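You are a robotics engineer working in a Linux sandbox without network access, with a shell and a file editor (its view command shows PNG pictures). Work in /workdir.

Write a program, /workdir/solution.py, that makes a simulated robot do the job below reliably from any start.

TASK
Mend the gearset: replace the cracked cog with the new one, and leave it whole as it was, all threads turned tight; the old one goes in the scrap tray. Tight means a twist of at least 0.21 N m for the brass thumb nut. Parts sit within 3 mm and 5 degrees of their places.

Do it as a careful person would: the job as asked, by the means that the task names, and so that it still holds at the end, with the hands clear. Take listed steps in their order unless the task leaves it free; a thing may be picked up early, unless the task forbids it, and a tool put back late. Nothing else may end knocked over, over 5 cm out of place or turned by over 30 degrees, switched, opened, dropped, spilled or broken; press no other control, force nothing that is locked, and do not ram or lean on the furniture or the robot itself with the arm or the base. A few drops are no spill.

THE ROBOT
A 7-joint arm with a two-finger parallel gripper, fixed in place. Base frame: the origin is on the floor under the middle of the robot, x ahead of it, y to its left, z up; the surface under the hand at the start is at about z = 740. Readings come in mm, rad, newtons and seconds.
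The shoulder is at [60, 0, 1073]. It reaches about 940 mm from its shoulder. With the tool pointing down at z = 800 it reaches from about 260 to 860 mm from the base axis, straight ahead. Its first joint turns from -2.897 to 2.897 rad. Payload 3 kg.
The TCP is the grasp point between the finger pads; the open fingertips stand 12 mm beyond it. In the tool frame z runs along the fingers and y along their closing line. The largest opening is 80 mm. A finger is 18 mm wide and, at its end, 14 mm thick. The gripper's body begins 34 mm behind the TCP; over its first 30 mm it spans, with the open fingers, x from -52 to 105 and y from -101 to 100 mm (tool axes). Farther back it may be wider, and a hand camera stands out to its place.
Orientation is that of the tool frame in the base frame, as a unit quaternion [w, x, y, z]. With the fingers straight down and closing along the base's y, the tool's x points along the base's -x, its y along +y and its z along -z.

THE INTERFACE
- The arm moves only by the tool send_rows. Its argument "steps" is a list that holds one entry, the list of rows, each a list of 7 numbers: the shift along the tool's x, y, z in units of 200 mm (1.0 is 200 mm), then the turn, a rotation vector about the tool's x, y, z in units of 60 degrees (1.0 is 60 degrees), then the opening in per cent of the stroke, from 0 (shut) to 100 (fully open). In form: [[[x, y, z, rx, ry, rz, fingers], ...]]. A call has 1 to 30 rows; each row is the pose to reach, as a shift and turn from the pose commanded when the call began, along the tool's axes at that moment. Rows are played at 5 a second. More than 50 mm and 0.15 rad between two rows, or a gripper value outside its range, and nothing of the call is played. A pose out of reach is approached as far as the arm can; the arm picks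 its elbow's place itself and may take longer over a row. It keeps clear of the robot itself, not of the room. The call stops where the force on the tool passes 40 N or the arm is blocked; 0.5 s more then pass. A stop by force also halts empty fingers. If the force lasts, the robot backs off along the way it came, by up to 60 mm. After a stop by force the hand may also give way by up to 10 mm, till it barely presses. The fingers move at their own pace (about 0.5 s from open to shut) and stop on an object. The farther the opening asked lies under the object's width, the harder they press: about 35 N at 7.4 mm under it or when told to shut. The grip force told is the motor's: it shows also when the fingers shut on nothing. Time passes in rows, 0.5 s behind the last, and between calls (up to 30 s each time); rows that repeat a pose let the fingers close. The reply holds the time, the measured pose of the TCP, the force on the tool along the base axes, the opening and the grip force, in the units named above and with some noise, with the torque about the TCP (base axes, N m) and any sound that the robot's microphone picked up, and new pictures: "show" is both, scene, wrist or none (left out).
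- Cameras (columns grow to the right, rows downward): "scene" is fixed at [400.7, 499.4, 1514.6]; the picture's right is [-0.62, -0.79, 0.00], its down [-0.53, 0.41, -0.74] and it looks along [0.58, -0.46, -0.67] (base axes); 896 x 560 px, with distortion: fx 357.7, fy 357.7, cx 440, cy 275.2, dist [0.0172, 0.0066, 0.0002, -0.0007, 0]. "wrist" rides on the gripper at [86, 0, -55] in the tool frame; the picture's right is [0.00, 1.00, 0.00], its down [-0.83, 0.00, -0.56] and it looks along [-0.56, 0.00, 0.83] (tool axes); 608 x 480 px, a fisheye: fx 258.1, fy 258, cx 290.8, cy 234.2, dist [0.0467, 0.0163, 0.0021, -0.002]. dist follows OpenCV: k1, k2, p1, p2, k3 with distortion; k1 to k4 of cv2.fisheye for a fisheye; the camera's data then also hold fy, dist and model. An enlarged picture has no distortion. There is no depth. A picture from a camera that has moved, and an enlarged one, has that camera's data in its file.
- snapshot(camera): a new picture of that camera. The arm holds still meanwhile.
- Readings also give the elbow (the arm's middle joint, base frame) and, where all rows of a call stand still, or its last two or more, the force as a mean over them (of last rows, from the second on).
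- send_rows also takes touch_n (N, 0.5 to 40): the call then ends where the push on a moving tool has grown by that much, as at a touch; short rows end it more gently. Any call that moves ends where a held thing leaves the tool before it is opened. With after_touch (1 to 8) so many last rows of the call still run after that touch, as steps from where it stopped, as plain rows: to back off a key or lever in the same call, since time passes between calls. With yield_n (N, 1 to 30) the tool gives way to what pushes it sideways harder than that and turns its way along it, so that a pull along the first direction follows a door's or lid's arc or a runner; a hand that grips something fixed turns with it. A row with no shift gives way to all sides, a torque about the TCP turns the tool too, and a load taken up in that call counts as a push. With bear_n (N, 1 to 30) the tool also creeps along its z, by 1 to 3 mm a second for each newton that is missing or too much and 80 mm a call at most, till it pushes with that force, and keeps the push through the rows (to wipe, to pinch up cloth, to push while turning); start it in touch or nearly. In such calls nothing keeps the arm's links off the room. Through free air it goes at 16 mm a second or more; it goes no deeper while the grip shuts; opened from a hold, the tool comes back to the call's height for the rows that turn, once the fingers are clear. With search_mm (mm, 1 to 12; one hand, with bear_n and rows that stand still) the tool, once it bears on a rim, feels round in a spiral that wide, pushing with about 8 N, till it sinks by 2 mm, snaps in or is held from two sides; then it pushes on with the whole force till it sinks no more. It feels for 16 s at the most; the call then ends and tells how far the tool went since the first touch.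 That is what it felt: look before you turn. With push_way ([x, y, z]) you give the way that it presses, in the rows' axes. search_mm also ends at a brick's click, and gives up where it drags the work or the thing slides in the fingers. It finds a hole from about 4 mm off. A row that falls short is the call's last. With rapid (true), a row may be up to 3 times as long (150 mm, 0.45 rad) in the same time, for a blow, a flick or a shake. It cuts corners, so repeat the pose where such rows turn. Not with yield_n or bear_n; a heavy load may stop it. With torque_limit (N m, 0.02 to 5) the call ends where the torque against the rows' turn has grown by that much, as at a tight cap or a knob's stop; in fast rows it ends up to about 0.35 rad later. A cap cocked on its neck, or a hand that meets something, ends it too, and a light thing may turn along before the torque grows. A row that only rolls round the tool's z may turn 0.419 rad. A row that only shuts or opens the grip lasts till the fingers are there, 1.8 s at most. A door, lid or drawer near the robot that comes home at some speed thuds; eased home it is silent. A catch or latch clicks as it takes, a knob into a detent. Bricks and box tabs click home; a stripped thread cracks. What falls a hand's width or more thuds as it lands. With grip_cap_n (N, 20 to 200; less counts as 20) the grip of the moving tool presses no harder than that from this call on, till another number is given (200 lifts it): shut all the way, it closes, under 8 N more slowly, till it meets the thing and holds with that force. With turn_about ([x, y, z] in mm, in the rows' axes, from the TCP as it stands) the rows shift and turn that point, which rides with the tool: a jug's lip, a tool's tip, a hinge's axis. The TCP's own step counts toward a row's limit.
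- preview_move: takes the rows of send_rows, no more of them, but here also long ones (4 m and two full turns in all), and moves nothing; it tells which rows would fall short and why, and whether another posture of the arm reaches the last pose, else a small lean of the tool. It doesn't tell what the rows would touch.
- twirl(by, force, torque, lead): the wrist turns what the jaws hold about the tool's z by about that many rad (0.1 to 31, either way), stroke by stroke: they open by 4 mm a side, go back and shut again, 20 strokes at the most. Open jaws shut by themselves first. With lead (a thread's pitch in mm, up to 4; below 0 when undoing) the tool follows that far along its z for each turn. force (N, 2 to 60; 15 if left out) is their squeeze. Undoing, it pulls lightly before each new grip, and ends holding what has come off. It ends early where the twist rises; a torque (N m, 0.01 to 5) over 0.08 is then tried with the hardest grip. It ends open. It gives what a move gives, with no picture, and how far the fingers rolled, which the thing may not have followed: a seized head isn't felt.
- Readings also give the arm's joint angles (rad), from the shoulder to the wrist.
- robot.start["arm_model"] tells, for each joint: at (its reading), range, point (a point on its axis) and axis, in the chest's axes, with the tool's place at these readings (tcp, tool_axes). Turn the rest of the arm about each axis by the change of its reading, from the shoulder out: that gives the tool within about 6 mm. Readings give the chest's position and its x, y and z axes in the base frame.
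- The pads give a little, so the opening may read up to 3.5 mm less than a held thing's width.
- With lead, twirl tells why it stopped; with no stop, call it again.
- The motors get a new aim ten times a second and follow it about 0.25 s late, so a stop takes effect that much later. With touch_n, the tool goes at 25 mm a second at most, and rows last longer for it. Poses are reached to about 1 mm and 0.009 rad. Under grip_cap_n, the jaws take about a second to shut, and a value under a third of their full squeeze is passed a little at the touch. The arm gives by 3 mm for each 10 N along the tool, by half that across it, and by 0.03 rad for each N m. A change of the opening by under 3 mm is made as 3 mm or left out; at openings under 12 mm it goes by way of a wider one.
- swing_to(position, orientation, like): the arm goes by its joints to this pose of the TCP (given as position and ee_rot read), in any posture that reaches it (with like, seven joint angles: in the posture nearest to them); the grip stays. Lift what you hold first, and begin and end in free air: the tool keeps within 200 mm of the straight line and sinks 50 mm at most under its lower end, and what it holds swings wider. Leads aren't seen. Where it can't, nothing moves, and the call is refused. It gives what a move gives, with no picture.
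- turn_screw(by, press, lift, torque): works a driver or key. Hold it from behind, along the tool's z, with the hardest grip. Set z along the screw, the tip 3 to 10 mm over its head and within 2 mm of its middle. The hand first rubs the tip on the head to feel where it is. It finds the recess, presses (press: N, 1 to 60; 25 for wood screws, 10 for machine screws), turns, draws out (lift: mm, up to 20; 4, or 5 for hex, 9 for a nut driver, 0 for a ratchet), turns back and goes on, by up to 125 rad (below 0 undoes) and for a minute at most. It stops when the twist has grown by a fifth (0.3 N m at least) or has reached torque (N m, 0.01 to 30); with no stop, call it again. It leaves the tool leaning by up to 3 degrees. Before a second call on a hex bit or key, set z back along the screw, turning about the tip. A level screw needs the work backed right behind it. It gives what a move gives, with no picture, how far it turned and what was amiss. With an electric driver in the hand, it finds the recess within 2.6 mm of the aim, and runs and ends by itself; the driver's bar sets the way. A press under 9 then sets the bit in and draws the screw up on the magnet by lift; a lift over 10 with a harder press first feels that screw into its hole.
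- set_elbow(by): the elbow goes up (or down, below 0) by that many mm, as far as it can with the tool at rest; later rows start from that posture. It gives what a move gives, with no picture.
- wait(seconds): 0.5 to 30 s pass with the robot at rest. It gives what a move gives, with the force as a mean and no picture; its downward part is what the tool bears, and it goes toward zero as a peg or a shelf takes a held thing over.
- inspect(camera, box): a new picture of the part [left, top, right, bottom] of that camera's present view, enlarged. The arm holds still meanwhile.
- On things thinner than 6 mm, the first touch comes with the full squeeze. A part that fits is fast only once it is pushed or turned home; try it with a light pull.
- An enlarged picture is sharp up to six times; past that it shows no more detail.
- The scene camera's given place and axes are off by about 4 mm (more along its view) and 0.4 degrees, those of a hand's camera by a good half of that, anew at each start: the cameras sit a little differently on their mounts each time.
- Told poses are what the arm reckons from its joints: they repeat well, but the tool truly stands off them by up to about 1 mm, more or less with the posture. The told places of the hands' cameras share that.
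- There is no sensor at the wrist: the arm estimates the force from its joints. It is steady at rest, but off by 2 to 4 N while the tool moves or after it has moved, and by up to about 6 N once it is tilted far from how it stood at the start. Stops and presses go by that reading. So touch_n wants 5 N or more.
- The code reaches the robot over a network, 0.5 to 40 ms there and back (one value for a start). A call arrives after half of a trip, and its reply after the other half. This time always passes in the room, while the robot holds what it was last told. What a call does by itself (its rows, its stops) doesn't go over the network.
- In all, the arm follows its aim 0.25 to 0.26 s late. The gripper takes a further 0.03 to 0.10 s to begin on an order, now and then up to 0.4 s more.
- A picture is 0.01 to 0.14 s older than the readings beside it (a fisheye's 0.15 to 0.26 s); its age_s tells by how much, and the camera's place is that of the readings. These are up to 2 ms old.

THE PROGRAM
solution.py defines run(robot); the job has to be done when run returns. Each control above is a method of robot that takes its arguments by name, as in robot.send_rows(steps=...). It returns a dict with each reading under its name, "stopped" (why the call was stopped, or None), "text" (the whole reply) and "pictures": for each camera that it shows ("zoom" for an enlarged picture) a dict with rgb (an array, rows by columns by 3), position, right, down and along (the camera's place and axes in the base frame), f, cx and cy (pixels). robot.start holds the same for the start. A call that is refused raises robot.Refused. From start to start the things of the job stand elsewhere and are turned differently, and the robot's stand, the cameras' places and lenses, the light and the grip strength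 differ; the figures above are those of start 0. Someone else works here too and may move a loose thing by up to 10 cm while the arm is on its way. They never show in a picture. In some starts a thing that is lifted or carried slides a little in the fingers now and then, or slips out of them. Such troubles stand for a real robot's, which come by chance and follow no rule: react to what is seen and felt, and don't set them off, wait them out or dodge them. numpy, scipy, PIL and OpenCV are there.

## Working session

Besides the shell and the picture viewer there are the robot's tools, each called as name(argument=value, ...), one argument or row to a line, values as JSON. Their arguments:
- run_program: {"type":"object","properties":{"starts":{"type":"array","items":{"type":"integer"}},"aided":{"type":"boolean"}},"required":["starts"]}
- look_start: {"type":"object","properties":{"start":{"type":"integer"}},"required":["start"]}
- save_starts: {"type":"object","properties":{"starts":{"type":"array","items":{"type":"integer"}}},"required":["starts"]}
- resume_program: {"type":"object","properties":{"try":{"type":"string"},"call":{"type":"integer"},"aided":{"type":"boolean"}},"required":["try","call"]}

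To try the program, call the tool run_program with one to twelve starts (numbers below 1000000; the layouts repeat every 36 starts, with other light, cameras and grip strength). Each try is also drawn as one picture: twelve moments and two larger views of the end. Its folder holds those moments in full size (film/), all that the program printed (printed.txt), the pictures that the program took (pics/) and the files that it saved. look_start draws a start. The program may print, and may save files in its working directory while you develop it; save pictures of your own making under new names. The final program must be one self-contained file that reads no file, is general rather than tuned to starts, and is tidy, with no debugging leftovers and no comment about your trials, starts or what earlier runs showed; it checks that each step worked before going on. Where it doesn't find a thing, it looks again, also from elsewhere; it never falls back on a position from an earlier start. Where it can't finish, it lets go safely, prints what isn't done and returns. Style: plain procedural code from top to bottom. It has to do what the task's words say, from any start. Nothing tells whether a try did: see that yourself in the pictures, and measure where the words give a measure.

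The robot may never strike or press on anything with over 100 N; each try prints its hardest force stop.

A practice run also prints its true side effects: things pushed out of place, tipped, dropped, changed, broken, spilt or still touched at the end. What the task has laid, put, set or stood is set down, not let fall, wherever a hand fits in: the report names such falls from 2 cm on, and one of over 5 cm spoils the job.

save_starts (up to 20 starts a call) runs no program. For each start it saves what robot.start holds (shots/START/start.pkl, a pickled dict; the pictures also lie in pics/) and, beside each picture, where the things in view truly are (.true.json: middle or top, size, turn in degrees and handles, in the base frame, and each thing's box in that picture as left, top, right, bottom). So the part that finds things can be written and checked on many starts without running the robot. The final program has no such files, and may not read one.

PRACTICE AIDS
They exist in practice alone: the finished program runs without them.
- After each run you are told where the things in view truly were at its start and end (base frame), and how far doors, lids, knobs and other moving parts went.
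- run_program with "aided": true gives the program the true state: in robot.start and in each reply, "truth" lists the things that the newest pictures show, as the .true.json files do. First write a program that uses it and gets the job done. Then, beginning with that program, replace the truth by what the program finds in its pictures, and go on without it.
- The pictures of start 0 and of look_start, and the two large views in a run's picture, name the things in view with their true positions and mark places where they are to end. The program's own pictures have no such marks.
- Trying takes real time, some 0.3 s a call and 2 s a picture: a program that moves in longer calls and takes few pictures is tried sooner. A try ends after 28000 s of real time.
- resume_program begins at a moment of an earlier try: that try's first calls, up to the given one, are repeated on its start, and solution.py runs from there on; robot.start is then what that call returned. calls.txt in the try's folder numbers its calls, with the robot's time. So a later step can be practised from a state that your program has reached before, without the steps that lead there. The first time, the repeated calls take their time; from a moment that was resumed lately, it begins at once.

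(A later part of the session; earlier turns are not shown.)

```bash
cd /workdir; cat src/p3.py src/p4.py
```

```text
# ---------------------------------------------------------------- the arm's reach and room

# A state of the tool is (x, y, z, lean about x, lean about y, yaw); its yaw counts whole turns.
DOWN = np.diag([-1.0, 1.0, -1.0])
SHOULDER = np.array([60.0, 0.0, 1073.0])
UPPER_ARM, FOREARM = 326.6, 392.8
YAW_RANGE = (-105, 195)
HIGH = TABLE + 350
HOVER = 50

# The gripper's body, the box at its back, the camera, its bracket and the wrist, in tool axes.
HAND = np.array([[[-24, -102, -100], [24, 102, -34]], [[-52, -19, -100], [0, 19, -45]],
                 [[62, -28, -120], [106, 28, -42]], [[0, -28, -120], [106, 28, -52]],
                 [[-60, -60, -270], [60, 60, -100]]], float)


def tool_pose(state):
    return offset(np.r_[state[:5], 0]) @ pose([0, 0, 0], spin(state[5]) @ DOWN)


def lean_of(tool):
    return 180 - tilt_of(tool)


def tip_depth(tool, opening):
    """How far under the TCP the fingertips reach."""
    return np.abs(tool[2, :3]) @ [9, opening / 2 + 14, 12]


def state_of(tool, near_yaw):
    axis = np.cross([0, 0, 1], -tool[:3, 2])
    lean = axis / max(np.linalg.norm(axis), 1e-9) * lean_of(tool)
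    yaw = yaw_of(offset(np.r_[0, 0, 0, lean])[:3, :3].T @ tool[:3, :3] @ DOWN)
    return np.r_[tool[:3, 3], lean[:2], near_yaw + wrapped(yaw - near_yaw)]


def bearing(position):
    return heading(position[:2] - SHOULDER[:2])


def raised(state, by):
    return state + [0, 0, by, 0, 0, 0]


def level_state(xy, z, yaw, farthest=790):
    """The tool straight down over a place, or as near to it and to the yaw as the arm allows."""
    out = np.asarray(xy[:2], float) - SHOULDER[:2]
    xy = SHOULDER[:2] + out * np.clip(np.linalg.norm(out), 330, farthest) / np.linalg.norm(out)
    return np.r_[xy, z, 0, 0, bearing(xy) + np.clip(45 + wrapped(yaw - bearing(xy) - 45), *YAW_RANGE)]


def wrist_at(tool):
    behind = tool[:3, 3] - 207 * tool[:3, 2]
    inward = (SHOULDER - behind) - tool[:3, 2] * ((SHOULDER - behind) @ tool[:3, 2])
    return behind + 88 * inward / np.linalg.norm(inward)


def reachable(state, spare=3):
    tool, out = tool_pose(state), state[:2] - SHOULDER[:2]
    radius = np.linalg.norm(out)
    return (np.linalg.norm(wrist_at(tool) - SHOULDER) < UPPER_ARM + FOREARM - spare and radius > 290
            and np.degrees(np.arcsin(tool[:2, 2] @ out / radius)) < 0.08 * radius - 12
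            and YAW_RANGE[0] - 8 <= state[5] - bearing(state) <= YAW_RANGE[1] + 8)


def obstacles(job, but=None):
    """Points on the tops and rims of all that stands on the table, and those of the leaflet."""
    fixed = [level_grid(127, 97, 24, PLATE).reshape(-1, 3), circle(86, GEAR_TOP, 36)]
    fixed += [circle(radius, z, 8, stud) for stud in STUDS for radius, z in ((4, STUD_TOP), (11, GUARD_SEAT))]
    fixed += [circle(4, PIN_TOP, 4, pin) for pin in PINS]
    points = [placed(job.gearset, np.vstack(fixed))]
    for part in job.parts:
        if part is but or part is job.held:
            continue
        if part.kind is TRAY:
            rim = level_grid(60, 50, 10, 30).reshape(-1, 3)
            points.append(placed(part.pose, rim[(np.abs(rim[:, :2]) >= [60, 50]).any(1)]))
            continue
        points += [placed(part.pose, circle(radius, top, 12)) for _, top, radius, _ in part.kind.tiers]
        if part.kind is GUARD:
            points.append(placed(part.pose, np.vstack([circle(88, 5, 30), circle(116, 5, 2)])))
    tall = np.zeros((0, 3))
    if job.leaflet is not None:
        x, rise = (v.ravel() for v in np.meshgrid(np.linspace(-215, 215, 23), np.linspace(0, 1, 13)))
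        tall = placed(job.leaflet, np.vstack([np.c_[x, 152 * rise, TABLE + 268 * rise],
                                              np.c_[x, 195 - 43 * rise, TABLE + 268 * rise][rise > 0]]))
    return np.vstack(points), tall


def box_gap(points, boxes):
    outside = np.maximum(np.maximum(boxes[:, None, 0] - points, points - boxes[:, None, 1]), 0)
    return np.sqrt((outside ** 2).sum(2).min(initial=1e6))


def clearance(things, state, opening, load=None):
    """The least room between the things and the hand, its forearm and its load (kind, pose in the tool)."""
    tool = tool_pose(state)
    low, tall = (placed(np.linalg.inv(tool), points) for points in things)
    finger = np.array([[[-10, 0, -10], [10, 15, 12]], [[-12, 0, -36], [12, 36, -8]]]) + [0, opening / 2, 0]
    boxes = np.vstack([HAND, finger, np.sort(finger * [1, -1, 1], axis=1)])
    corners = np.array([[box[i, 0], box[j, 1], box[1, 2]] for box in HAND for i in (0, 1) for j in (0, 1)])
    room = [box_gap(low, boxes), box_gap(tall, boxes) - 12, placed(tool, corners)[:, 2].min() - TABLE]
    if load:
        kind, in_hand = load
        box = np.array([[[-kind.half[0], -kind.half[1], 0], [*kind.half, kind.height]]])
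        room += [box_gap(placed(np.linalg.inv(in_hand), points), box) - spare for points, spare in ((low, 0), (tall, 12))]
    wrist = wrist_at(tool)
    span = np.linalg.norm(SHOULDER - wrist)
    bend = np.arccos(min(1, (FOREARM ** 2 + span ** 2 - UPPER_ARM ** 2) / (2 * FOREARM * span)))
    rise = np.arcsin((SHOULDER - wrist)[2] / span) + bend
    forearm = spin(bearing(wrist)) @ [-np.cos(rise), 0, np.sin(rise)]
    points = np.vstack(things) - wrist
    room.append(np.linalg.norm(points - np.outer(np.clip(points @ forearm, 0, FOREARM), forearm), axis=1).min(initial=1e3) - 70)
    return min(room + [wrist[2] - 70 - TABLE])


def between(start, end, step, turn):
    """States from just after the start to the end, at most a step and a turn apart."""
    change = end - start
    count = max(1, np.linalg.norm(change[:3]) / step, np.linalg.norm(change[3:]) / turn)
    return list(np.linspace(start, end, int(np.ceil(count)) + 1)[1:])


def route(job, goal):
    """The lowest free way to the goal: up, across (round one corner if need be) and down."""
    things, start = obstacles(job), job.state
    load = job.held and (job.held.kind, job.in_hand)
    opening = max(job.width, job.held.grip if job.held else job.opening)
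    wanted = min(12, clearance(things, goal, opening, load) - 1)

    def way_at(z, via):
        up, over = np.r_[start[:2], z, start[3:]], np.r_[goal[:2], z, goal[3:]]
        corners = [up, over] if via is None else [up, np.r_[via[:2], (up + over)[2:] / 2], over]
        if not reachable(over, 1):
            corners[-1] = np.r_[level_state(over, z, 0, 760)[:2], over[2:]]
        states = [corners[0]] + [s for a, b in zip(corners, corners[1:]) for s in between(a, b, 12, 10)]
        if all(clearance(things, s, opening, load) >= wanted for s in states[::-1]):
            return corners + [goal]

    lowest = max(start[2], goal[2])
    vias = placed(job.gearset, level_grid(420, 200, 100, 0).reshape(-1, 3))
    vias = [via for via in vias if reachable(level_state(via, lowest, 0, 2000), 10)]
    vias.sort(key=lambda via: np.linalg.norm(via[:2] - start[:2]) + np.linalg.norm(via[:2] - goal[:2]))
    plans = [(z, None) for z in np.arange(lowest, max(lowest, TABLE + 150) + 10, 10)]
    plans += [(z, via) for z in (lowest, max(lowest, TABLE + 140)) for via in vias[:16]]
    plans += [(z, None) for z in np.arange(TABLE + 170, HIGH + 1, 20) if z > lowest]
    for z, via in plans:
        way = way_at(z, via)
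        if way:
            return way
    raise Trouble("there is no free way to go")


# ---------------------------------------------------------------- moving

def note(job, reply):
    """Take in a reply's readings, and notice if the held part has gone."""
    w, x, y, z = reply["ee_rot"]
    job.tool = pose(reply["position"], Rotation.from_quat([x, y, z, w]).as_matrix())
    job.state = state_of(job.tool, bearing(job.tool[:3, 3]) - np.degrees(reply["joint angles"][6]))
    job.width = reply["gripper_width"]
    if job.held:
        job.held.pose = job.tool @ job.in_hand
        if "left the tool" in (reply.get("stopped") or "") or job.width < job.held.grip - 6:
            part, job.held, job.opening = job.held, None, job.width
            part.known = False
            raise Trouble(f"the {part.name} left the fingers")
    return reply


def play(job, states, **how):
    """Send the tool through the states, with the fingers at the job's opening."""
    for first in range(0, len(states), 22):
        rows = []
        for state in states[first:first + 22]:
            step = np.linalg.inv(job.tool) @ tool_pose(state)
            turn = np.degrees(Rotation.from_matrix(step[:3, :3]).as_rotvec())
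            rows.append([float(v) for v in (*step[:3, 3] / 200, *turn / 60, min(100, job.opening / 0.8))])
        try:
            reply = note(job, job.robot.send_rows(steps=[rows], **how))
        except job.robot.Refused as refusal:
            raise Trouble(f"a move was refused: {refusal}") from refusal
        if reply["stopped"]:
            break
    return reply


def go(job, *corners):
    """Move through free air in straight lines."""
    step = 25 if job.held else 40
    states = [s for a, b in zip((job.state, *corners), corners) for s in between(a, b, step, 7)]
    stopped = play(job, states + states[-1:])["stopped"]
    if np.linalg.norm(job.state[:3] - corners[-1][:3]) > 10:
        raise Trouble(f"the arm fell short of its aim: {stopped}")


def travel(job, goal):
    go(job, *route(job, goal))


def lower(job, goal, force=7):
    """Sink gently to the goal or to a touch. Gives how far above the goal the tool stopped."""
    play(job, between(job.state, goal, 2.5, 3), touch_n=force)
    return job.state[2] - goal[2]


def set_fingers(job, opening):
    job.opening = opening
    play(job, [job.state])


def look(job):
    """A picture from the hand's camera, once the arm has come to rest."""
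    note(job, job.robot.wait(seconds=0.5))
    return make_view(job.robot.snapshot(camera="wrist")["pictures"]["wrist"], job.mount, job.tool, job.width)


# ---------------------------------------------------------------- finding parts

def add_part(job, name, kind, where, known=True):
    part = SimpleNamespace(name=name, kind=kind, pose=where, known=known, turn=None, grip=None)
    job.parts.append(part)
    return part


def others(job, part):
    return [other for other in job.parts if other is not part and other is not job.held and other.known]


def on_table(part):
    return abs(part.pose[2, 3] - TABLE) < 0.1 and tilt_of(part.pose) < 0.1


def sightings(job, part, view):
    """Where the patches that could be the part would lie on the table, the likeliest first."""
    mask, taken = own_colour(part.kind, view, others(job, part))
    patches = blobs(view, binary_fill_holes(mask & ~taken), TABLE + part.kind.height / 2)
    top = job.spots[job.room > 0]
    middles = [middle for middle, width in patches
               if 0.9 < width / part.kind.radius < 3.1 and not behind_leaflet(job.leaflet, view.pose[:3, 3], middle)
               and np.linalg.norm(top - middle, axis=1).min() < 130
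               and np.linalg.norm(middle[:2] - SHOULDER[:2]) < 950]
    return sorted(middles, key=lambda middle: np.linalg.norm(middle - part.pose[:3, 3]))[:4]


def fit_on_table(job, part, view, guess):
    kind = part.kind
    where, agreement = fit_part(kind, [view], upright(guess, TABLE, yaw_of(part.pose)),
                                [20, 20, 0, 0, 0, 0 if kind is GUARD else 180], others(job, part))
    if kind is GUARD:
        where, ears_seen = turn_guard_to_ears(view, where)
        agreement *= ears_seen
    return where, agreement


def sight(job, part):
    """Look for a part that stands on the table, at or near its place, from where the hand is."""
    view = look(job)
    for guess in [part.pose[:3, 3]] + sightings(job, part, view)[:2]:
        where, agreement = fit_on_table(job, part, view, guess)
        if agreement > 0.7 and np.linalg.norm(where[:2, 3] - guess[:2]) > 3:
            where, agreement = fit_on_table(job, part, view, where[:3, 3])
        if agreement > 0.8:
            part.pose = where
            return True
    part.known = False
    return False


def spot_part(job, part, views):
    """The upright pose, on the table or above it, that agrees best with the views."""
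    kind = part.kind
    seen = [(view.pose[:3, 3], middle) for view in views for middle in sightings(job, part, view)]
    middles = [middle for _, middle in seen]
    for (eye, middle), (other_eye, other_middle) in combinations(seen, 2):
        ways = np.c_[middle - eye, other_eye - other_middle]
        share = np.linalg.lstsq(ways, other_eye - eye, rcond=None)[0]
        point = eye + share[0] * ways[:, 0]
        if np.linalg.norm(ways @ share - other_eye + eye) < 10 and TABLE < point[2] < SHAFT_TOP + 30:
            middles.insert(0, point)
    fits = [(part.pose, 0.0)]
    for i, middle in enumerate(middles):
        if all(np.linalg.norm(middle - earlier) > 10 for earlier in middles[:i]):
            showing = [view for view in views if not behind_leaflet(job.leaflet, view.pose[:3, 3], middle)]
            guess = upright(middle, middle[2] - kind.height / 2, yaw_of(part.pose))
            fits.append(fit_part(kind, showing, guess, [20, 20, 5, 0, 0, 180 * (kind is TRAY)], others(job, part)))
    return max(fits, key=lambda fit: fit[1])


def views_round(job, place, height, turns, back=0):
    """Pictures of a place from several sides, from the given height above it or as low as there is room."""
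    views = []
    for turn in sorted(turns, key=lambda turn: abs(bearing(place) + turn - job.state[5])):
        yaw = bearing(place) + turn
        for z in np.arange(place[2] + height, HIGH + 1, 20):
            state = level_state(place - back * spin(yaw)[:, 0], z, yaw, 770)
            if clearance(obstacles(job), state, 80) > 10:
                break
        travel(job, state)
        views.append(look(job))
    return views


def overview(job):
    """Pictures of the whole table from high above it."""
    out = job.gearset[:2, 3] - SHOULDER[:2]
    views = []
    go(job, np.r_[level_state(job.state, HIGH, 0, 760)[:3], 0, 0, job.state[5]])
    for side, yaw in ((0, 0), (27, 180), (0, 180), (-27, 180)):
        place = SHOULDER[:2] + spin(side)[:2, :2] @ out
        go(job, level_state(place, HIGH, bearing(place) + yaw, 690))
        views.append(look(job))
    return views


def in_tray(job, where):
    return job.tray.known and (np.abs(placed(np.linalg.inv(job.tray.pose), where[:3, 3])) < [56, 46, 40]).all()


def ground_gap(job, kind, where):
    """How far the part's lowest point is from the nearest surface that could bear it."""
    levels = [TABLE + 4] if kind is not TRAY and in_tray(job, where) else [TABLE]
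    if (np.abs(placed(np.linalg.inv(job.gearset), where[:3, 3])[:2]) < [135, 105]).all():
        levels += [PLATE, GEAR_TOP, NUT_SEAT]
    return np.abs(lowest(kind, where) - np.array(levels)).min()


def examine(job, part, views, guess):
    """The part's pose however it may lie, and how well that agrees with the views."""
    kind = part.kind
    middle = placed(guess, [0, 0, kind.height / 2])

    def refined(where):
        return fit_part(kind, views, where, [10, 10, 10, 20, 20, 0 if kind is GUARD else 180], others(job, part))

    def merit(fit):
        return fit[1] - 0.012 * min(ground_gap(job, kind, fit[0]), 5)

    tips = [(0, 0)] + [(180, 0)] * (kind in (COG, NUT))
    tips += [(tip, side) for tip in (45, 90, 130) for side in range(0, 360, 45)
             if kind in (COG, NUT) or (kind is KNOB and tip <= 90)]
    fits = []
    for tip, side in tips:
        lying = spin(tip, spin(side)[:, 0]) @ spin(yaw_of(guess))
        fits.append(refined(pose(middle, lying) @ pose([0, 0, -kind.height / 2])))
        if len(fits) >= 2 and max(map(merit, fits[:2])) > 0.92:
            break
    return max((refined(where) for where, _ in sorted(fits, key=merit)[-3:]), key=merit)


def search(job, part):
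    """Find a part that has slipped or been moved: near its last place first, then on the whole table."""
    job.opening = 0 if job.held else 80
    for wide in (False, True, True):
        views = overview(job) if wide else views_round(job, np.r_[part.pose[:2, 3], TABLE], 170, (-60, 60))
        where, agreement = spot_part(job, part, views)
        if agreement < 0.4:
            continue
        part.pose = where
        views = views_round(job, where[:3, 3], 80 + 50 * (part.kind in (GUARD, TRAY)), (-60, 60, 180), 30)
        where, agreement = examine(job, part, views, where)
        if agreement > 0.65:
            if part.kind is KNOB and tilt_of(where) > 90:
                where = turned(where @ pose([0, 0, KNOB.height]), 180, (1, 0, 0))
            if tilt_of(where) < 10:
                where = upright(where[:3, 3], TABLE if abs(where[2, 3] - TABLE) < 3 else where[2, 3], yaw_of(where))
            if part.kind is GUARD:
                where = turn_guard_to_ears(views[-1], where)[0]
            part.pose, part.known = where, True
            return
    raise Stuck(f"the {part.name} cannot be found")


# ---------------------------------------------------------------- taking and putting down

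def roomiest(job, part, options, opening):
    """Of the options (tool pose, cost, anything), the state and last entry of the one that is
    in reach and has the best balance of room and cost. None if none will do."""
    low, tall = obstacles(job, part)
    best, best_cost = None, np.inf
    for tool, cost, extra in sorted(options, key=lambda option: option[1]):
        if cost - 20 > best_cost:
            break
        state = state_of(tool, bearing(tool[:3, 3]) + 45)
        cost += 0.015 * abs(state[5] - job.state[5]) + 0.03 * max(0, abs(state[5] - bearing(state) - 45) - 110)
        if reachable(state) and reachable(raised(state, HOVER)):
            room = clearance((low[low[:, 2] > state[2] - 12.5], tall), state, opening)
            if room > 1 and cost - min(room, 20) < best_cost:
                best, best_cost = (state, extra), cost - min(room, 20)
    return best


def plan_grasp(job, part):
    """A state from which to take the part, with the tool as nearly along its axis as may be,
    and the tool's pose in the part's frame."""
    kind, tilt = part.kind, tilt_of(part.pose)
    standing = tilt < 35
    part.grip, grip_z = kind.grips[0 if standing else -1]
    ground = lowest(kind, part.pose)
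    if tilt > 8 and tilt < 172:
        level = heading(part.pose[2, :2])
        turns = [level + way + off for way in (0, 180) for off in ((-60, -30, 0, 30, 60, 90) if standing else (0,))]
    else:
        turns = (90, 270) if kind is GUARD else range(0, 360, 36 if kind is KNOB else 10)
    options = []
    for turn in turns:
        for pitch in range(-32, 33, 4) if standing else range(-178, 180, 4):
            height = grip_z + standing * 9 * abs(np.sin(np.radians(pitch)))
            tool = part.pose @ turned(pose([0, 0, height], spin(turn) @ DOWN), pitch, (0, 1, 0))
            rise = ground + tip_depth(tool, part.grip + 16) + 1.2 - tool[2, 3]
            if lean_of(tool) < 52 and rise < (3 if standing else 20):
                tool[2, 3] += max(rise, 0)
                cost = (3 * abs(pitch) + lean_of(tool) if standing else abs(pitch) + 1.5 * max(0, lean_of(tool) - 28))
                options.append((tool, cost + 4 * (turn != part.turn), (np.linalg.inv(part.pose) @ tool, turn)))
    best = roomiest(job, part, options, part.grip + 16)
    if best is None:
        raise Stuck(f"the hand cannot get at the {part.name}")
    state, (grasp, part.turn) = best
    return state, grasp


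def reach_for(job, part):
    """Bring the open fingers round the part, following it if it has moved."""
    for _ in range(5):
        if not part.known:
            search(job, part)
        state, grasp = plan_grasp(job, part)
        job.opening = part.grip + 16
        travel(job, raised(state, HOVER))
        if on_table(part) and not sight(job, part):
            continue
        seen = state_of(part.pose @ grasp, state[5])
        if np.abs(seen - state).max() > 10 or not reachable(seen, 1):
            continue
        go(job, raised(seen, 30))
        if lower(job, seen) < 2.5:
            return
        go(job, raised(job.state, HOVER))
        part.known = False
    raise Trouble(f"the fingers did not get round the {part.name}")


def hold(job, part):
    """Shut the fingers on the part, which draws it to their middle."""
    set_fingers(job, 0)
    if abs(job.width - part.grip) > 3.5:
        part.known = False
        raise Trouble(f"the fingers did not get hold of the {part.name}")
    job.in_hand = np.linalg.inv(job.tool) @ part.pose
    job.in_hand[1, 3] -= placed(job.in_hand, [0, 0, part.kind.height / 2])[1]
    job.held = part


def check_grip(job):
    """Look whether the part that hangs in the fingers has slid down or turned, and allow for that."""
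    part = job.held
    if lean_of(job.in_hand) > 35:
        return
    view = look(job)
    seen, agreement = fit_part(part.kind, [view], part.pose, [0, 0, 8, 0, 0, 5 * (part.kind is COG)], held=True)
    if agreement > 0.75:
        part.pose, job.in_hand = seen, np.linalg.inv(job.tool) @ seen


def lift(job, by):
    goal = raised(job.state, by)
    if play(job, between(job.state, goal, 6, 3))["stopped"] and job.state[2] < goal[2] - 6:
        raise Trouble(f"the {job.held.name} does not come free")


def take(job, part):
    reach_for(job, part)
    hold(job, part)
    lift(job, 20 if lowest(part.kind, part.pose) < TABLE + 3 else np.clip(SHAFT_TOP + 8 - part.pose[2, 3], 20, HOVER))


def let_go(job, where):
    """Open the fingers from the part, which then stands at the given pose, and rise from it."""
    part, job.held = job.held, None
    part.pose = where
    set_fingers(job, part.grip + 14)
    go(job, raised(job.state, HOVER))


def parking(job, part, reserved=()):
    """Bare places on the table, near the part and in easy reach, with room for it and the hand. The best first."""
    room = job.room
    taken = [(other.pose[:3, 3], np.hypot(*other.kind.half) if other.kind is TRAY else max(other.kind.half))
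             for other in others(job, part)]
    for place, radius in taken + list(reserved):
        room = np.minimum(room, np.linalg.norm(job.spots[:, :2] - place[:2], axis=1) - radius)
    spare = room - max(part.kind.half)
    out = np.linalg.norm(job.spots[:, :2] - SHOULDER[:2], axis=1)
    easy = 160 if tilt_of(part.pose) < 35 else 30
    cost = (np.linalg.norm(job.spots[:, :2] - part.pose[:2, 3], axis=1) + 2 * np.maximum(0, np.abs(out - 550) - easy)
            + 5 * np.maximum(0, (25 if part.kind is GUARD else 55) - spare))
    order = [i for i in np.argsort(cost) if spare[i] > (0 if part.kind is GUARD else 25) and 330 < out[i] < 785]
    things = obstacles(job, part)
    width, grip_z = part.kind.grips[0]
    for spot in job.spots[order]:
        states = [level_state(spot, TABLE + grip_z, yaw) for yaw in range(0, 360, 45)]
        if tilt_of(part.pose) >= 35:
            level = tool_pose(level_state(spot, TABLE + 30, bearing(spot)))
            leaning = [state_of(turned(level, pitch, (0, 1, 0)), bearing(spot)) for pitch in (-26, 50)]
            if not all(reachable(raised(state, HOVER)) and clearance(things, state, 60) > 12 for state in leaning):
                continue
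        if sum(clearance(things, state, width + 16) > 15 for state in states) >= 4:
            return spot
    raise Stuck(f"there is no room to put the {part.name} down")


def resting_poses(job, place, z):
    """Options for setting the held part down at a place: as upright as the hand can turn it or,
    where that is not enough, on its side with its top to the robot, ready to be stood up."""
    part, options = job.held, []
    inward = -spin(bearing(place))[:, 0]
    for lean in range(-28, 53, 4):
        for yaw in range(0, 360, 15):
            tool = pose([0, 0, 0], spin(bearing(place)) @ spin(lean, (0, 1, 0)) @ spin(yaw) @ DOWN)
            where = tool @ job.in_hand
            tool[:3, 3] = np.r_[place[:2] - placed(where, [0, 0, part.kind.height / 2])[:2], z - lowest(part.kind, where)]
            where, tilt = tool @ job.in_hand, tilt_of(where)
            if tool[2, 3] - tip_depth(tool, part.grip + 14) < z + 0.5:
                continue
            if tilt < 30:
                options.append((tool, 3 * tilt + 0.3 * abs(lean), where))
            elif abs(tilt - 90) < 20:
                options.append((tool, 200 + 2 * abs(tilt - 90) - 60 * where[:3, 2] @ inward, where))
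            else:
                options.append((tool, 300 + tilt, where))
    return options


def hover_over(job, options, height):
    """Carry the held part over the best of the options. Gives the state that puts it there, and its pose then."""
    best = roomiest(job, job.held, options, job.held.grip + 14)
    if best is None:
        raise Trouble(f"the hand has no room to put the {job.held.name} there")
    state, where = best
    travel(job, raised(state, height))
    check_grip(job)
    return state_of(where @ np.linalg.inv(job.in_hand), state[5]), where


def set_down(job, state, z):
    """Lower the held part till it touches down at height z, and let it go."""
    part = job.held
    go(job, raised(state, 22))
    if not -8 < lower(job, raised(state, -10), 6) - 10 < 8 + 0.1 * part.kind.half[0]:
        go(job, raised(state, 35))
        raise Trouble(f"the {part.name} did not touch down where it should")
    part.known = tilt_of(part.pose) < 33
    let_go(job, upright(part.pose[:3, 3], z, yaw_of(part.pose)))


def park(job, reserved=()):
    """Set the held part down on the table, and look where it stands."""
    part, reserved = job.held, list(reserved)
    for _ in range(4):
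        spot = parking(job, part, reserved)
        try:
            set_down(job, hover_over(job, resting_poses(job, spot, TABLE), 35)[0], TABLE)
        except Trouble:
            if not job.held:
                raise
            reserved.append((spot, 30))
            continue
        if part.known:
            sight(job, part)
        return
    raise Stuck(f"the {part.name} cannot be put down")


def persist(job, step, *args):
    """Do a step, and after a slip or a miss free the hand and do it again."""
    for _ in range(7):
        try:
            if job.held:
                park(job)
            return step(job, *args)
        except Trouble as trouble:
            print(f"Again: {trouble}.")
            back_off(job)
    raise Stuck("a step went wrong too often")


def back_off(job):
    try:
        if not job.held:
            set_fingers(job, min(80, job.width + 12))
        go(job, raised(job.state, np.clip(SHAFT_TOP + 45 - job.state[2], 0, HOVER + 20)))
    except Trouble as trouble:
        print(f"While backing off, {trouble}.")
```

```bash
cd /workdir; cat src/p5.py src/dev.py tmp/x2.py mk.sh
```

```text
# ---------------------------------------------------------------- the gearset's steps

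def seat(job, xy, z):
    return job.gearset @ pose([*xy, z])


def find_gearset(job):
    hints = [spot_gearset(make_view(picture)) for picture in job.robot.start["pictures"].values()]
    places = [hint[:2, 3] for hint in hints if hint is not None]
    places += [SHOULDER[:2] + 600 * spin(side)[:2, 0] for side in (0, 35, 70, 105, 50, 0, -35, -70, -105)]
    go(job, raised(job.state, max(0, HIGH - job.state[2])))
    for place in places:
        go(job, level_state(place, HIGH, bearing(place), 690))
        gearset = spot_gearset(look(job))
        if gearset is not None:
            return gearset
    raise Stuck("the gearset cannot be found")


def survey(job):
    """Learn where everything stands, and how the hand's camera truly sits."""
    job.gearset = find_gearset(job)
    high = overview(job)
    job.leaflet = spot_leaflet(high, job.gearset)
    close = []
    for skew in (0, 35):
        stands = [level_state(placed(job.gearset, [x, 0, 0]), TABLE + z, yaw_of(job.gearset) + yaw + skew, 798)
                  for x, z, yaw in ((104, 165, 180), (0, 190, 90), (-104, 165, 0), (0, 145, 270))]
        for state in sorted(stands, key=lambda state: -state[5]):
            travel(job, state)
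            close.append(look(job))
        job.gearset, job.mount, agreeing = calibrate(close, job.gearset)
        if agreeing >= 14:
            break
    else:
        raise Stuck("the gearset cannot be measured")
    for view in high:
        view.pose = view.told @ job.mount
    job.leaflet = spot_leaflet(high + close, job.gearset)
    job.spots, job.room = free_table(high, job.gearset, job.leaflet)

    add_part(job, "sun gear", SUN, seat(job, (0, 0), PLATE))
    job.cogs = [add_part(job, "cog", COG, seat(job, pin, PLATE)) for pin in PINS]
    job.guard = add_part(job, "guard", GUARD, seat(job, (0, 0), GUARD_SEAT))
    job.nuts = [add_part(job, "nut", NUT, seat(job, stud, NUT_SEAT)) for stud in STUDS]
    job.knob_seat = fit_part(KNOB, close, seat(job, (0, 0), KNOB_SEAT), [0, 0, 0, 0, 0, 180])[0]
    job.knob = add_part(job, "knob", KNOB, job.knob_seat)
    job.tray = add_part(job, "scrap tray", TRAY, seat(job, (0, 0), TABLE), known=False)
    job.new_cog = add_part(job, "new cog", COG, seat(job, (0, 0), TABLE), known=False)
    for part in (job.tray, job.new_cog):
        where, agreement = spot_part(job, part, high)
        if agreement > 0.6:
            part.pose, part.known = upright(where[:3, 3], TABLE, yaw_of(where)), True
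        else:
            search(job, part)


def stand_on_table(job, part, reserved=()):
    """Bring a part to stand on the table, turning it up in stages if it has fallen over."""
    for _ in range(7):
        if not part.known:
            search(job, part)
        if on_table(part):
            return
        if part.kind is NUT and stud_under(job, part) is not None:
            unscrew(job, part)
        else:
            take(job, part)
        park(job, reserved)
    raise Trouble(f"the {part.name} does not stand on the table")


def take_off(job, part):
    """Take a part off the gearset, leaving room on the table for the guard."""
    stand_on_table(job, part, [] if part is job.guard else [(parking(job, job.guard), max(GUARD.half))])


def stud_under(job, nut):
    for stud in STUDS:
        if apart(nut.pose, seat(job, stud, 0)) < 4 and tilt_of(nut.pose) < 12:
            return seat(job, stud, NUT_SEAT)


def twirl(job, stud, **how):
    """A few strokes on the nut between the fingers; the open hand then stands straight and low again.
    Gives why they stopped."""
    why = note(job, job.robot.twirl(**how))["stopped"] or ""
    width, grip_z = NUT.grips[0]
    if job.width > width + 3:
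        job.opening = width + 14
        go(job, np.r_[stud[:2, 3], NUT_SEAT + grip_z + 0.5, 0, 0, job.state[5]])
    return why


def unscrew(job, nut):
    """Turn the nut off its stud and lift it clear."""
    stud = stud_under(job, nut)
    nut.pose = upright(stud[:3, 3], nut.pose[2, 3], 0)
    reach_for(job, nut)
    for _ in range(8):
        if "come off" in twirl(job, stud, by=-9, lead=-PITCH, force=45):
            break
    nut.pose = upright(job.state, job.state[2] - NUT.grips[0][1], 0)
    hold(job, nut)
    if play(job, between(job.state, raised(job.state, 20), 3, 3), touch_n=12)["stopped"]:
        let_go(job, nut.pose)
        nut.known = False
        raise Trouble("the nut is still on its thread")


def view_of_cogs(job, yaw):
    """A picture with the camera straight over the open gearset."""
    state = level_state(job.gearset[:3, 3], SHAFT_TOP + 45, yaw)
    travel(job, level_state(job.gearset[:3, 3] - 86 * tool_pose(state)[:3, 0], state[2], state[5]))
    return look(job)


def find_cracked_cog(job):
    """Tell the cracked cog by its white marks, and note how the teeth of all three stand."""
    for turn in (180, 120, 60):
        view = view_of_cogs(job, bearing(job.gearset[:3, 3]) + turn)
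        teal, light = colour_mask(view, "teal").astype(np.float32), grey(view)
        faces = np.vstack([circle(r, z, 48) for r, z in ((7, 32), (8.5, 32), (10, 32), (14.5, 16), (16.5, 16))])
        white = []
        for cog in job.cogs:
            on_cog = sample(view, teal, placed(cog.pose, faces))
            shade = sample(view, light, placed(cog.pose, faces))
            white.append(np.mean((on_cog < 0.5) & (shade > 1.3 * np.median(shade))) if on_cog.mean() > 0.4 else np.nan)
        order = np.argsort(white)
        if np.isfinite(white).all() and white[order[2]] > 2 * white[order[1]] + 0.04:
            break
    else:
        raise Stuck("none of the cogs shows as cracked")
    phases = [yaw_of(fit_part(COG, [view], cog.pose, [1, 1, 0, 0, 0, 180], others(job, cog))[0]) for cog in job.cogs]
    phase = np.angle(np.exp(2j * np.pi * np.array(phases) / COG.period).sum()) * COG.period / (2 * np.pi)
    for cog in job.cogs:
        cog.pose = upright(cog.pose[:3, 3], PLATE, phase)
    job.old_cog = job.cogs[order[2]]
    job.old_cog.name, job.cog_seat = "cracked cog", job.old_cog.pose


def scrap_old_cog(job):
    cog, tray = job.old_cog, job.tray
    if not cog.known:
        search(job, cog)
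    if in_tray(job, cog.pose):
        return
    if tilt_of(cog.pose) > 10:
        stand_on_table(job, cog)
    take(job, cog)
    for _ in range(4):
        if not tray.known:
            search(job, tray)
        options = [(tool, cost + 0.2 * np.hypot(x, y), where)
                   for x, y in ((0, 0), (-14, -9), (-14, 9), (14, -9), (14, 9))
                   for tool, cost, where in resting_poses(job, placed(tray.pose, [x, y, 0]), TABLE + 4)]
        before = tray.pose
        state, _ = hover_over(job, options, 45)
        if sight(job, tray) and apart(before, tray.pose) < 5 and abs(wrapped(yaw_of(before) - yaw_of(tray.pose), 180)) < 10:
            set_down(job, state, TABLE + 4)
            cog.pose, agreement = fit_part(COG, [look(job)], cog.pose, [10, 10, 0, 0, 0, 180])
            cog.known = agreement > 0.5
            if cog.known and in_tray(job, cog.pose):
                return
            break
    raise Trouble("the cracked cog is not in the tray")


def fetch(job, part):
    """Take a part from the table with the tool along its axis, first bringing it nearer if that cannot be done at once."""
    for _ in range(4):
        stand_on_table(job, part)
        take(job, part)
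        if lean_of(job.in_hand) < 3 and tilt_of(part.pose) < 3:
            return
        park(job)
    raise Trouble(f"the {part.name} cannot be held straight")


def bring_to(job, where, first_contact):
    """Carry the held part over its seat and lower it till it bears. Gives the state that seats it."""
    period = job.held.kind.period
    seats = [(turned(where, turn), 10 * (turn != 0 and job.held.kind in (KNOB, GUARD))) for turn in range(0, 360, period)]
    height = first_contact - where[2, 3]
    state, _ = hover_over(job, [(s @ np.linalg.inv(job.in_hand), cost, s) for s, cost in seats], height + 16)
    state[3:5] = 0
    go(job, raised(state, height + 4))
    lower(job, raised(state, -4))
    return state


def work_down(job, state, above):
    """Rock and feel the held part further down, if it has caught more than so far above its seat."""
    rock = 5 if job.held.kind is COG else 2.5 if job.held.kind is GUARD else 0
    for turn in (rock, 2.2 * rock, 0, 2.2 * rock):
        if job.state[2] - state[2] < above:
            return
        if turn:
            turns = turn * np.sin(np.linspace(0, 2 * np.pi, 21)[1:])
            play(job, [job.state + [0, 0, 0, 0, 0, turn] for turn in turns], bear_n=7)
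        else:
            play(job, [job.state] * 3, bear_n=8, search_mm=4)
        lower(job, np.r_[job.state[:2], state[2] - 4, job.state[3:]], 8)
        if job.state[2] - state[2] >= above:
            hang = job.in_hand[2, 3]
            check_grip(job)
            state[2] += job.in_hand[2, 3] - hang
    if job.state[2] - state[2] >= above:
        lift(job, HOVER)
        raise Trouble(f"the {job.held.name} does not go down to its seat")


def is_seated(job, part, where):
    """Look whether the part that was let go stands down on its seat."""
    kind = part.kind
    part.pose, agreement = fit_part(kind, [look(job)], where, [0.3, 0.3, 5, 0, 0, 0 if kind is GUARD else 180],
                                    others(job, part))
    part.known = agreement > 0.6 and abs(part.pose[2, 3] - where[2, 3]) < 2.8
    if part.known:
        part.pose = where
    return part.known


def put_on(job, part, where, first_contact):
    """Fit the cog or the guard."""
    fetch(job, part)
    work_down(job, bring_to(job, where, first_contact), 2.5)
    let_go(job, where)
    if not is_seated(job, part, where):
        raise Trouble(f"the {part.name} is not down on its seat")


def screw_on(job, nut, stud):
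    """Start the nut on its stud and turn it down tight."""
    if not nut.known:
        search(job, nut)
    if stud_under(job, nut) is not None and apart(nut.pose, stud) < 4:
        nut.pose = upright(stud[:3, 3], nut.pose[2, 3], 0)
        reach_for(job, nut)
    else:
        fetch(job, nut)
        state = bring_to(job, stud, STUD_TOP)
        work_down(job, state, STUD_TOP - NUT_SEAT - 0.5)
        if job.state[2] - state[2] < 3:
            lift(job, 25)
            raise Trouble("the nut missed its stud")
        job.held = None
    nut.known = False
    tight = any("torque asked" in twirl(job, stud, by=9, lead=PITCH, force=30, torque=TIGHT) for _ in range(8))
    go(job, raised(job.state, HOVER))
    down = is_seated(job, nut, stud)
    if tight and not down:
        nut.known = True
        unscrew(job, nut)
    if not (tight and down):
        raise Trouble("the nut is not down tight")


def press_on_knob(job):
    fetch(job, job.knob)
    state = bring_to(job, job.knob_seat, SHAFT_TOP)
    work_down(job, state, 5)
    for force in (24, 30):
        heard = play(job, [job.state] * 12, bear_n=force)["text"]
        if "snap" in heard or "click" in heard:
            break
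    else:
        lift(job, 35)
        raise Trouble("the knob did not click")
    let_go(job, job.knob_seat)
    if not is_seated(job, job.knob, job.knob_seat):
        raise Trouble("the knob is not down on its seat")


def give_up(job):
    """Put down whatever is held, if that can be done, and draw the hand away."""
    try:
        if job.held:
            park(job)
    except (Trouble, Stuck):
        if job.held:
            lower(job, raised(job.state, TABLE - job.state[2]))
            let_go(job, job.held.pose)
    back_off(job)


def run(robot):
    job = SimpleNamespace(robot=robot, mount=np.eye(4), opening=80, held=None, parts=[], leaflet=None)
    note(job, robot.start)
    steps = [
        ("find the gearset, the new cog and the tray", lambda: survey(job)),
        ("pull off the knob", lambda: persist(job, take_off, job.knob)),
        ("undo the first nut", lambda: persist(job, take_off, job.nuts[0])),
        ("undo the second nut", lambda: persist(job, take_off, job.nuts[1])),
        ("lift off the guard", lambda: persist(job, take_off, job.guard)),
        ("tell which cog is cracked", lambda: persist(job, find_cracked_cog)),
        ("put the cracked cog in the scrap tray", lambda: persist(job, scrap_old_cog)),
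        ("fit the new cog", lambda: persist(job, put_on, job.new_cog, job.cog_seat, PIN_TOP)),
        ("put the guard back", lambda: persist(job, put_on, job.guard, seat(job, (0, 0), GUARD_SEAT), SHAFT_TOP)),
        ("tighten the first nut", lambda: persist(job, screw_on, job.nuts[0], seat(job, STUDS[0], NUT_SEAT))),
        ("tighten the second nut", lambda: persist(job, screw_on, job.nuts[1], seat(job, STUDS[1], NUT_SEAT))),
        ("press the knob on", lambda: persist(job, press_on_knob)),
    ]
    for done, (name, step) in enumerate(steps):
        try:
            step()
        except (Trouble, Stuck, robot.Refused) as reason:
            print(f"Stopped: {reason}. Not done: " + "; ".join(name for name, _ in steps[done:]) + ".")
            give_up(job)
            return
    go(job, raised(job.state, 60))
    print("The gearset is mended and the cracked cog is in the scrap tray.")


# ================= development harness
import time as _t, sys as _sys, traceback as _tb
np.set_printoptions(precision=1,suppress=True,linewidth=220)
_L=open('log.txt','w'); _N=[0]; _last={}
def _log(*a): print(*a,file=_L,flush=True)
_print=print
def print(*a,**k):
    if not k: _log('PRINT',*a)
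    _print(*a,**k)
class _Robot:
    def __init__(s,r): s.r=r; s.start=r.start; s.Refused=r.Refused
    def __getattr__(s,n):
        f=getattr(s.r,n)
        def call(**k):
            _N[0]+=1; r=f(**k)
            if 'ee_rot' not in r:
                _log(f"#{_N[0]} {n}")
                if 'truth' in r:
                    T=r['truth']; T=T['things'] if isinstance(T,dict) else T
                    _last['truth']=[t for t in T if 'centre' in t]
                return r
            _last['r']=r
            if n=='wait' and k.get('seconds')==0.5: return r
            st=[fr.name for fr in _tb.extract_stack()[-7:-1] if fr.name not in('play','go','call','<lambda>','persist','run') and not fr.name.startswith('_')][-2:]
            w,x,y,z=r['ee_rot']; T=pose(r['position'],Rotation.from_quat([x,y,z,w]).as_matrix())
            S=state_of(T,bearing(T[:3,3])-np.degrees(r['joint angles'][6]))
            kk={a:b for a,b in k.items() if a not in('steps','camera')}
            ex=[l for l in r['text'].split('\n') if l.startswith(('heard','fingers rolled','note'))]
            _log(f"#{_N[0]} t{r['time_s']:.0f} {'>'.join(st)} {n if n!='send_rows' else len(k['steps'][0])}",kk or '',S,'F',np.array(r['force']),f"Mz{r['moment'][2]:.2f} w{r['gripper_width']}"+(f" g{r['gripper_force']:.0f}" if r['gripper_force']>5 else ''),(r['stopped'] or '')[:90],*ex)
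            if 'truth' in r and n=='snapshot':
                T=r['truth']; T=T['things'] if isinstance(T,dict) else T
                _last['truth']=[t for t in T if 'centre' in t]
            return r
        return call
_fit=fit_part
def fit_part(kind,views,guess,freedom,others=(),held=False):
    t=_t.process_time(); p,a=_fit(kind,views,guess,freedom,others,held)
    nm=[n for n in('COG','NUT','KNOB','GUARD','TRAY') if globals()[n] is kind][0]
    q=np.linalg.inv(views[0].tool)@p if held else p
    c=placed(p,[0,0,{'COG':16,'NUT':8,'KNOB':8,'GUARD':11.5,'TRAY':15}[nm]]); tr=''
    if _last.get('truth'):
        b=min(_last['truth'],key=lambda t:np.linalg.norm(c-t['centre'])+(0 if nm.lower() in t['name'] and 'gear' not in t['name'] else 1e3))
        tr=f"err{c-b['centre']} dyaw{wrapped(yaw_of(p)-b['yaw'],kind.period):.1f} tilt{b['tilt']}"
        if held: tr+=f" TRUE{placed(np.linalg.inv(views[0].tool),b['centre'])}"
    _log(f"    fit {nm}{'/held' if held else ''} x{len(views)}",q[:3,3],f'tilt{tilt_of(q):.0f}/{heading(q[:2,2]):.0f}',f"yaw{yaw_of(q):.1f} a={a:.2f} {_t.process_time()-t:.1f}s",tr)
    return p,a
_cal=calibrate
def calibrate(v,g):
    G,m,n=_cal(v,g); _log('    cal',G[:2,3],round(yaw_of(G),2),m[:3,3],np.degrees(Rotation.from_matrix(m[:3,:3]).as_rotvec()).round(2).tolist(),n); return G,m,n
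_ears=turn_guard_to_ears
def turn_guard_to_ears(v,w):
    p,ok=_ears(v,w); _log(f'    ears {yaw_of(w):.2f} -> {yaw_of(p):.2f}',ok); return p,ok
_run=run
def run(robot):
    _run(_Robot(robot))
    _print('calls',_N[0],'sim',_last['r']['time_s'])
def _truth(job,name):
    v=look(job)
    return [(t['centre'],t['yaw'],t['tilt']) for t in _last['truth'] if name in t['name'] and 'gear' not in t['name']]
def _drop(job,part,pitch,h,seed):
    rs=np.random.default_rng(seed)
    take(job,part)
    spot=parking(job,part); yaw=bearing(spot)+rs.uniform(-70,70)
    lv=level_state(spot,TABLE+h,yaw); travel(job,raised(lv,40))
    st=state_of(turned(tool_pose(lv),pitch,(0,1,0)),yaw)
    go(job,st); job.held=None; set_fingers(job,80); part.known=False
    job.robot.wait(seconds=2); go(job,raised(job.state,60)); go(job,np.r_[job.state[:3],0,0,job.state[5]])
    _log('DROPPED',part.name,pitch,h,_truth(job,'nut' if part.kind is NUT else 'cog'))
    n=_N[0]
    persist(job,stand_on_table,part)
    _log('RIGHTED',_N[0]-n,part.pose[:3,3],_truth(job,'nut' if part.kind is NUT else 'cog'))
def _run(robot):
    job = SimpleNamespace(robot=robot, mount=np.eye(4), opening=80, held=None, parts=[], leaflet=None)
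    note(job, robot.start); survey(job)
    persist(job,take_off,job.nuts[0])
    sd=int(abs(job.gearset[0,3]*7))
    for k,(part,p,h) in enumerate(((job.nuts[0],50,60),(job.new_cog,52,110),(job.nuts[0],55,130))):
        try: _drop(job,part,p,h,sd+k)
        except (Stuck,Trouble) as e: _log('FAILED',e); break
#!/bin/bash
# ./mk.sh [extra files]: dev build; ./mk.sh final: clean build
cd /workdir
if [ "$1" = final ]; then cat src/p[1-5].py > solution.py; else cat src/p[1-5].py src/dev.py "$@" > solution.py; fi
python3 -m py_compile solution.py && (python3 -m pyflakes solution.py 2>/dev/null | grep -v redefinition | head)
```

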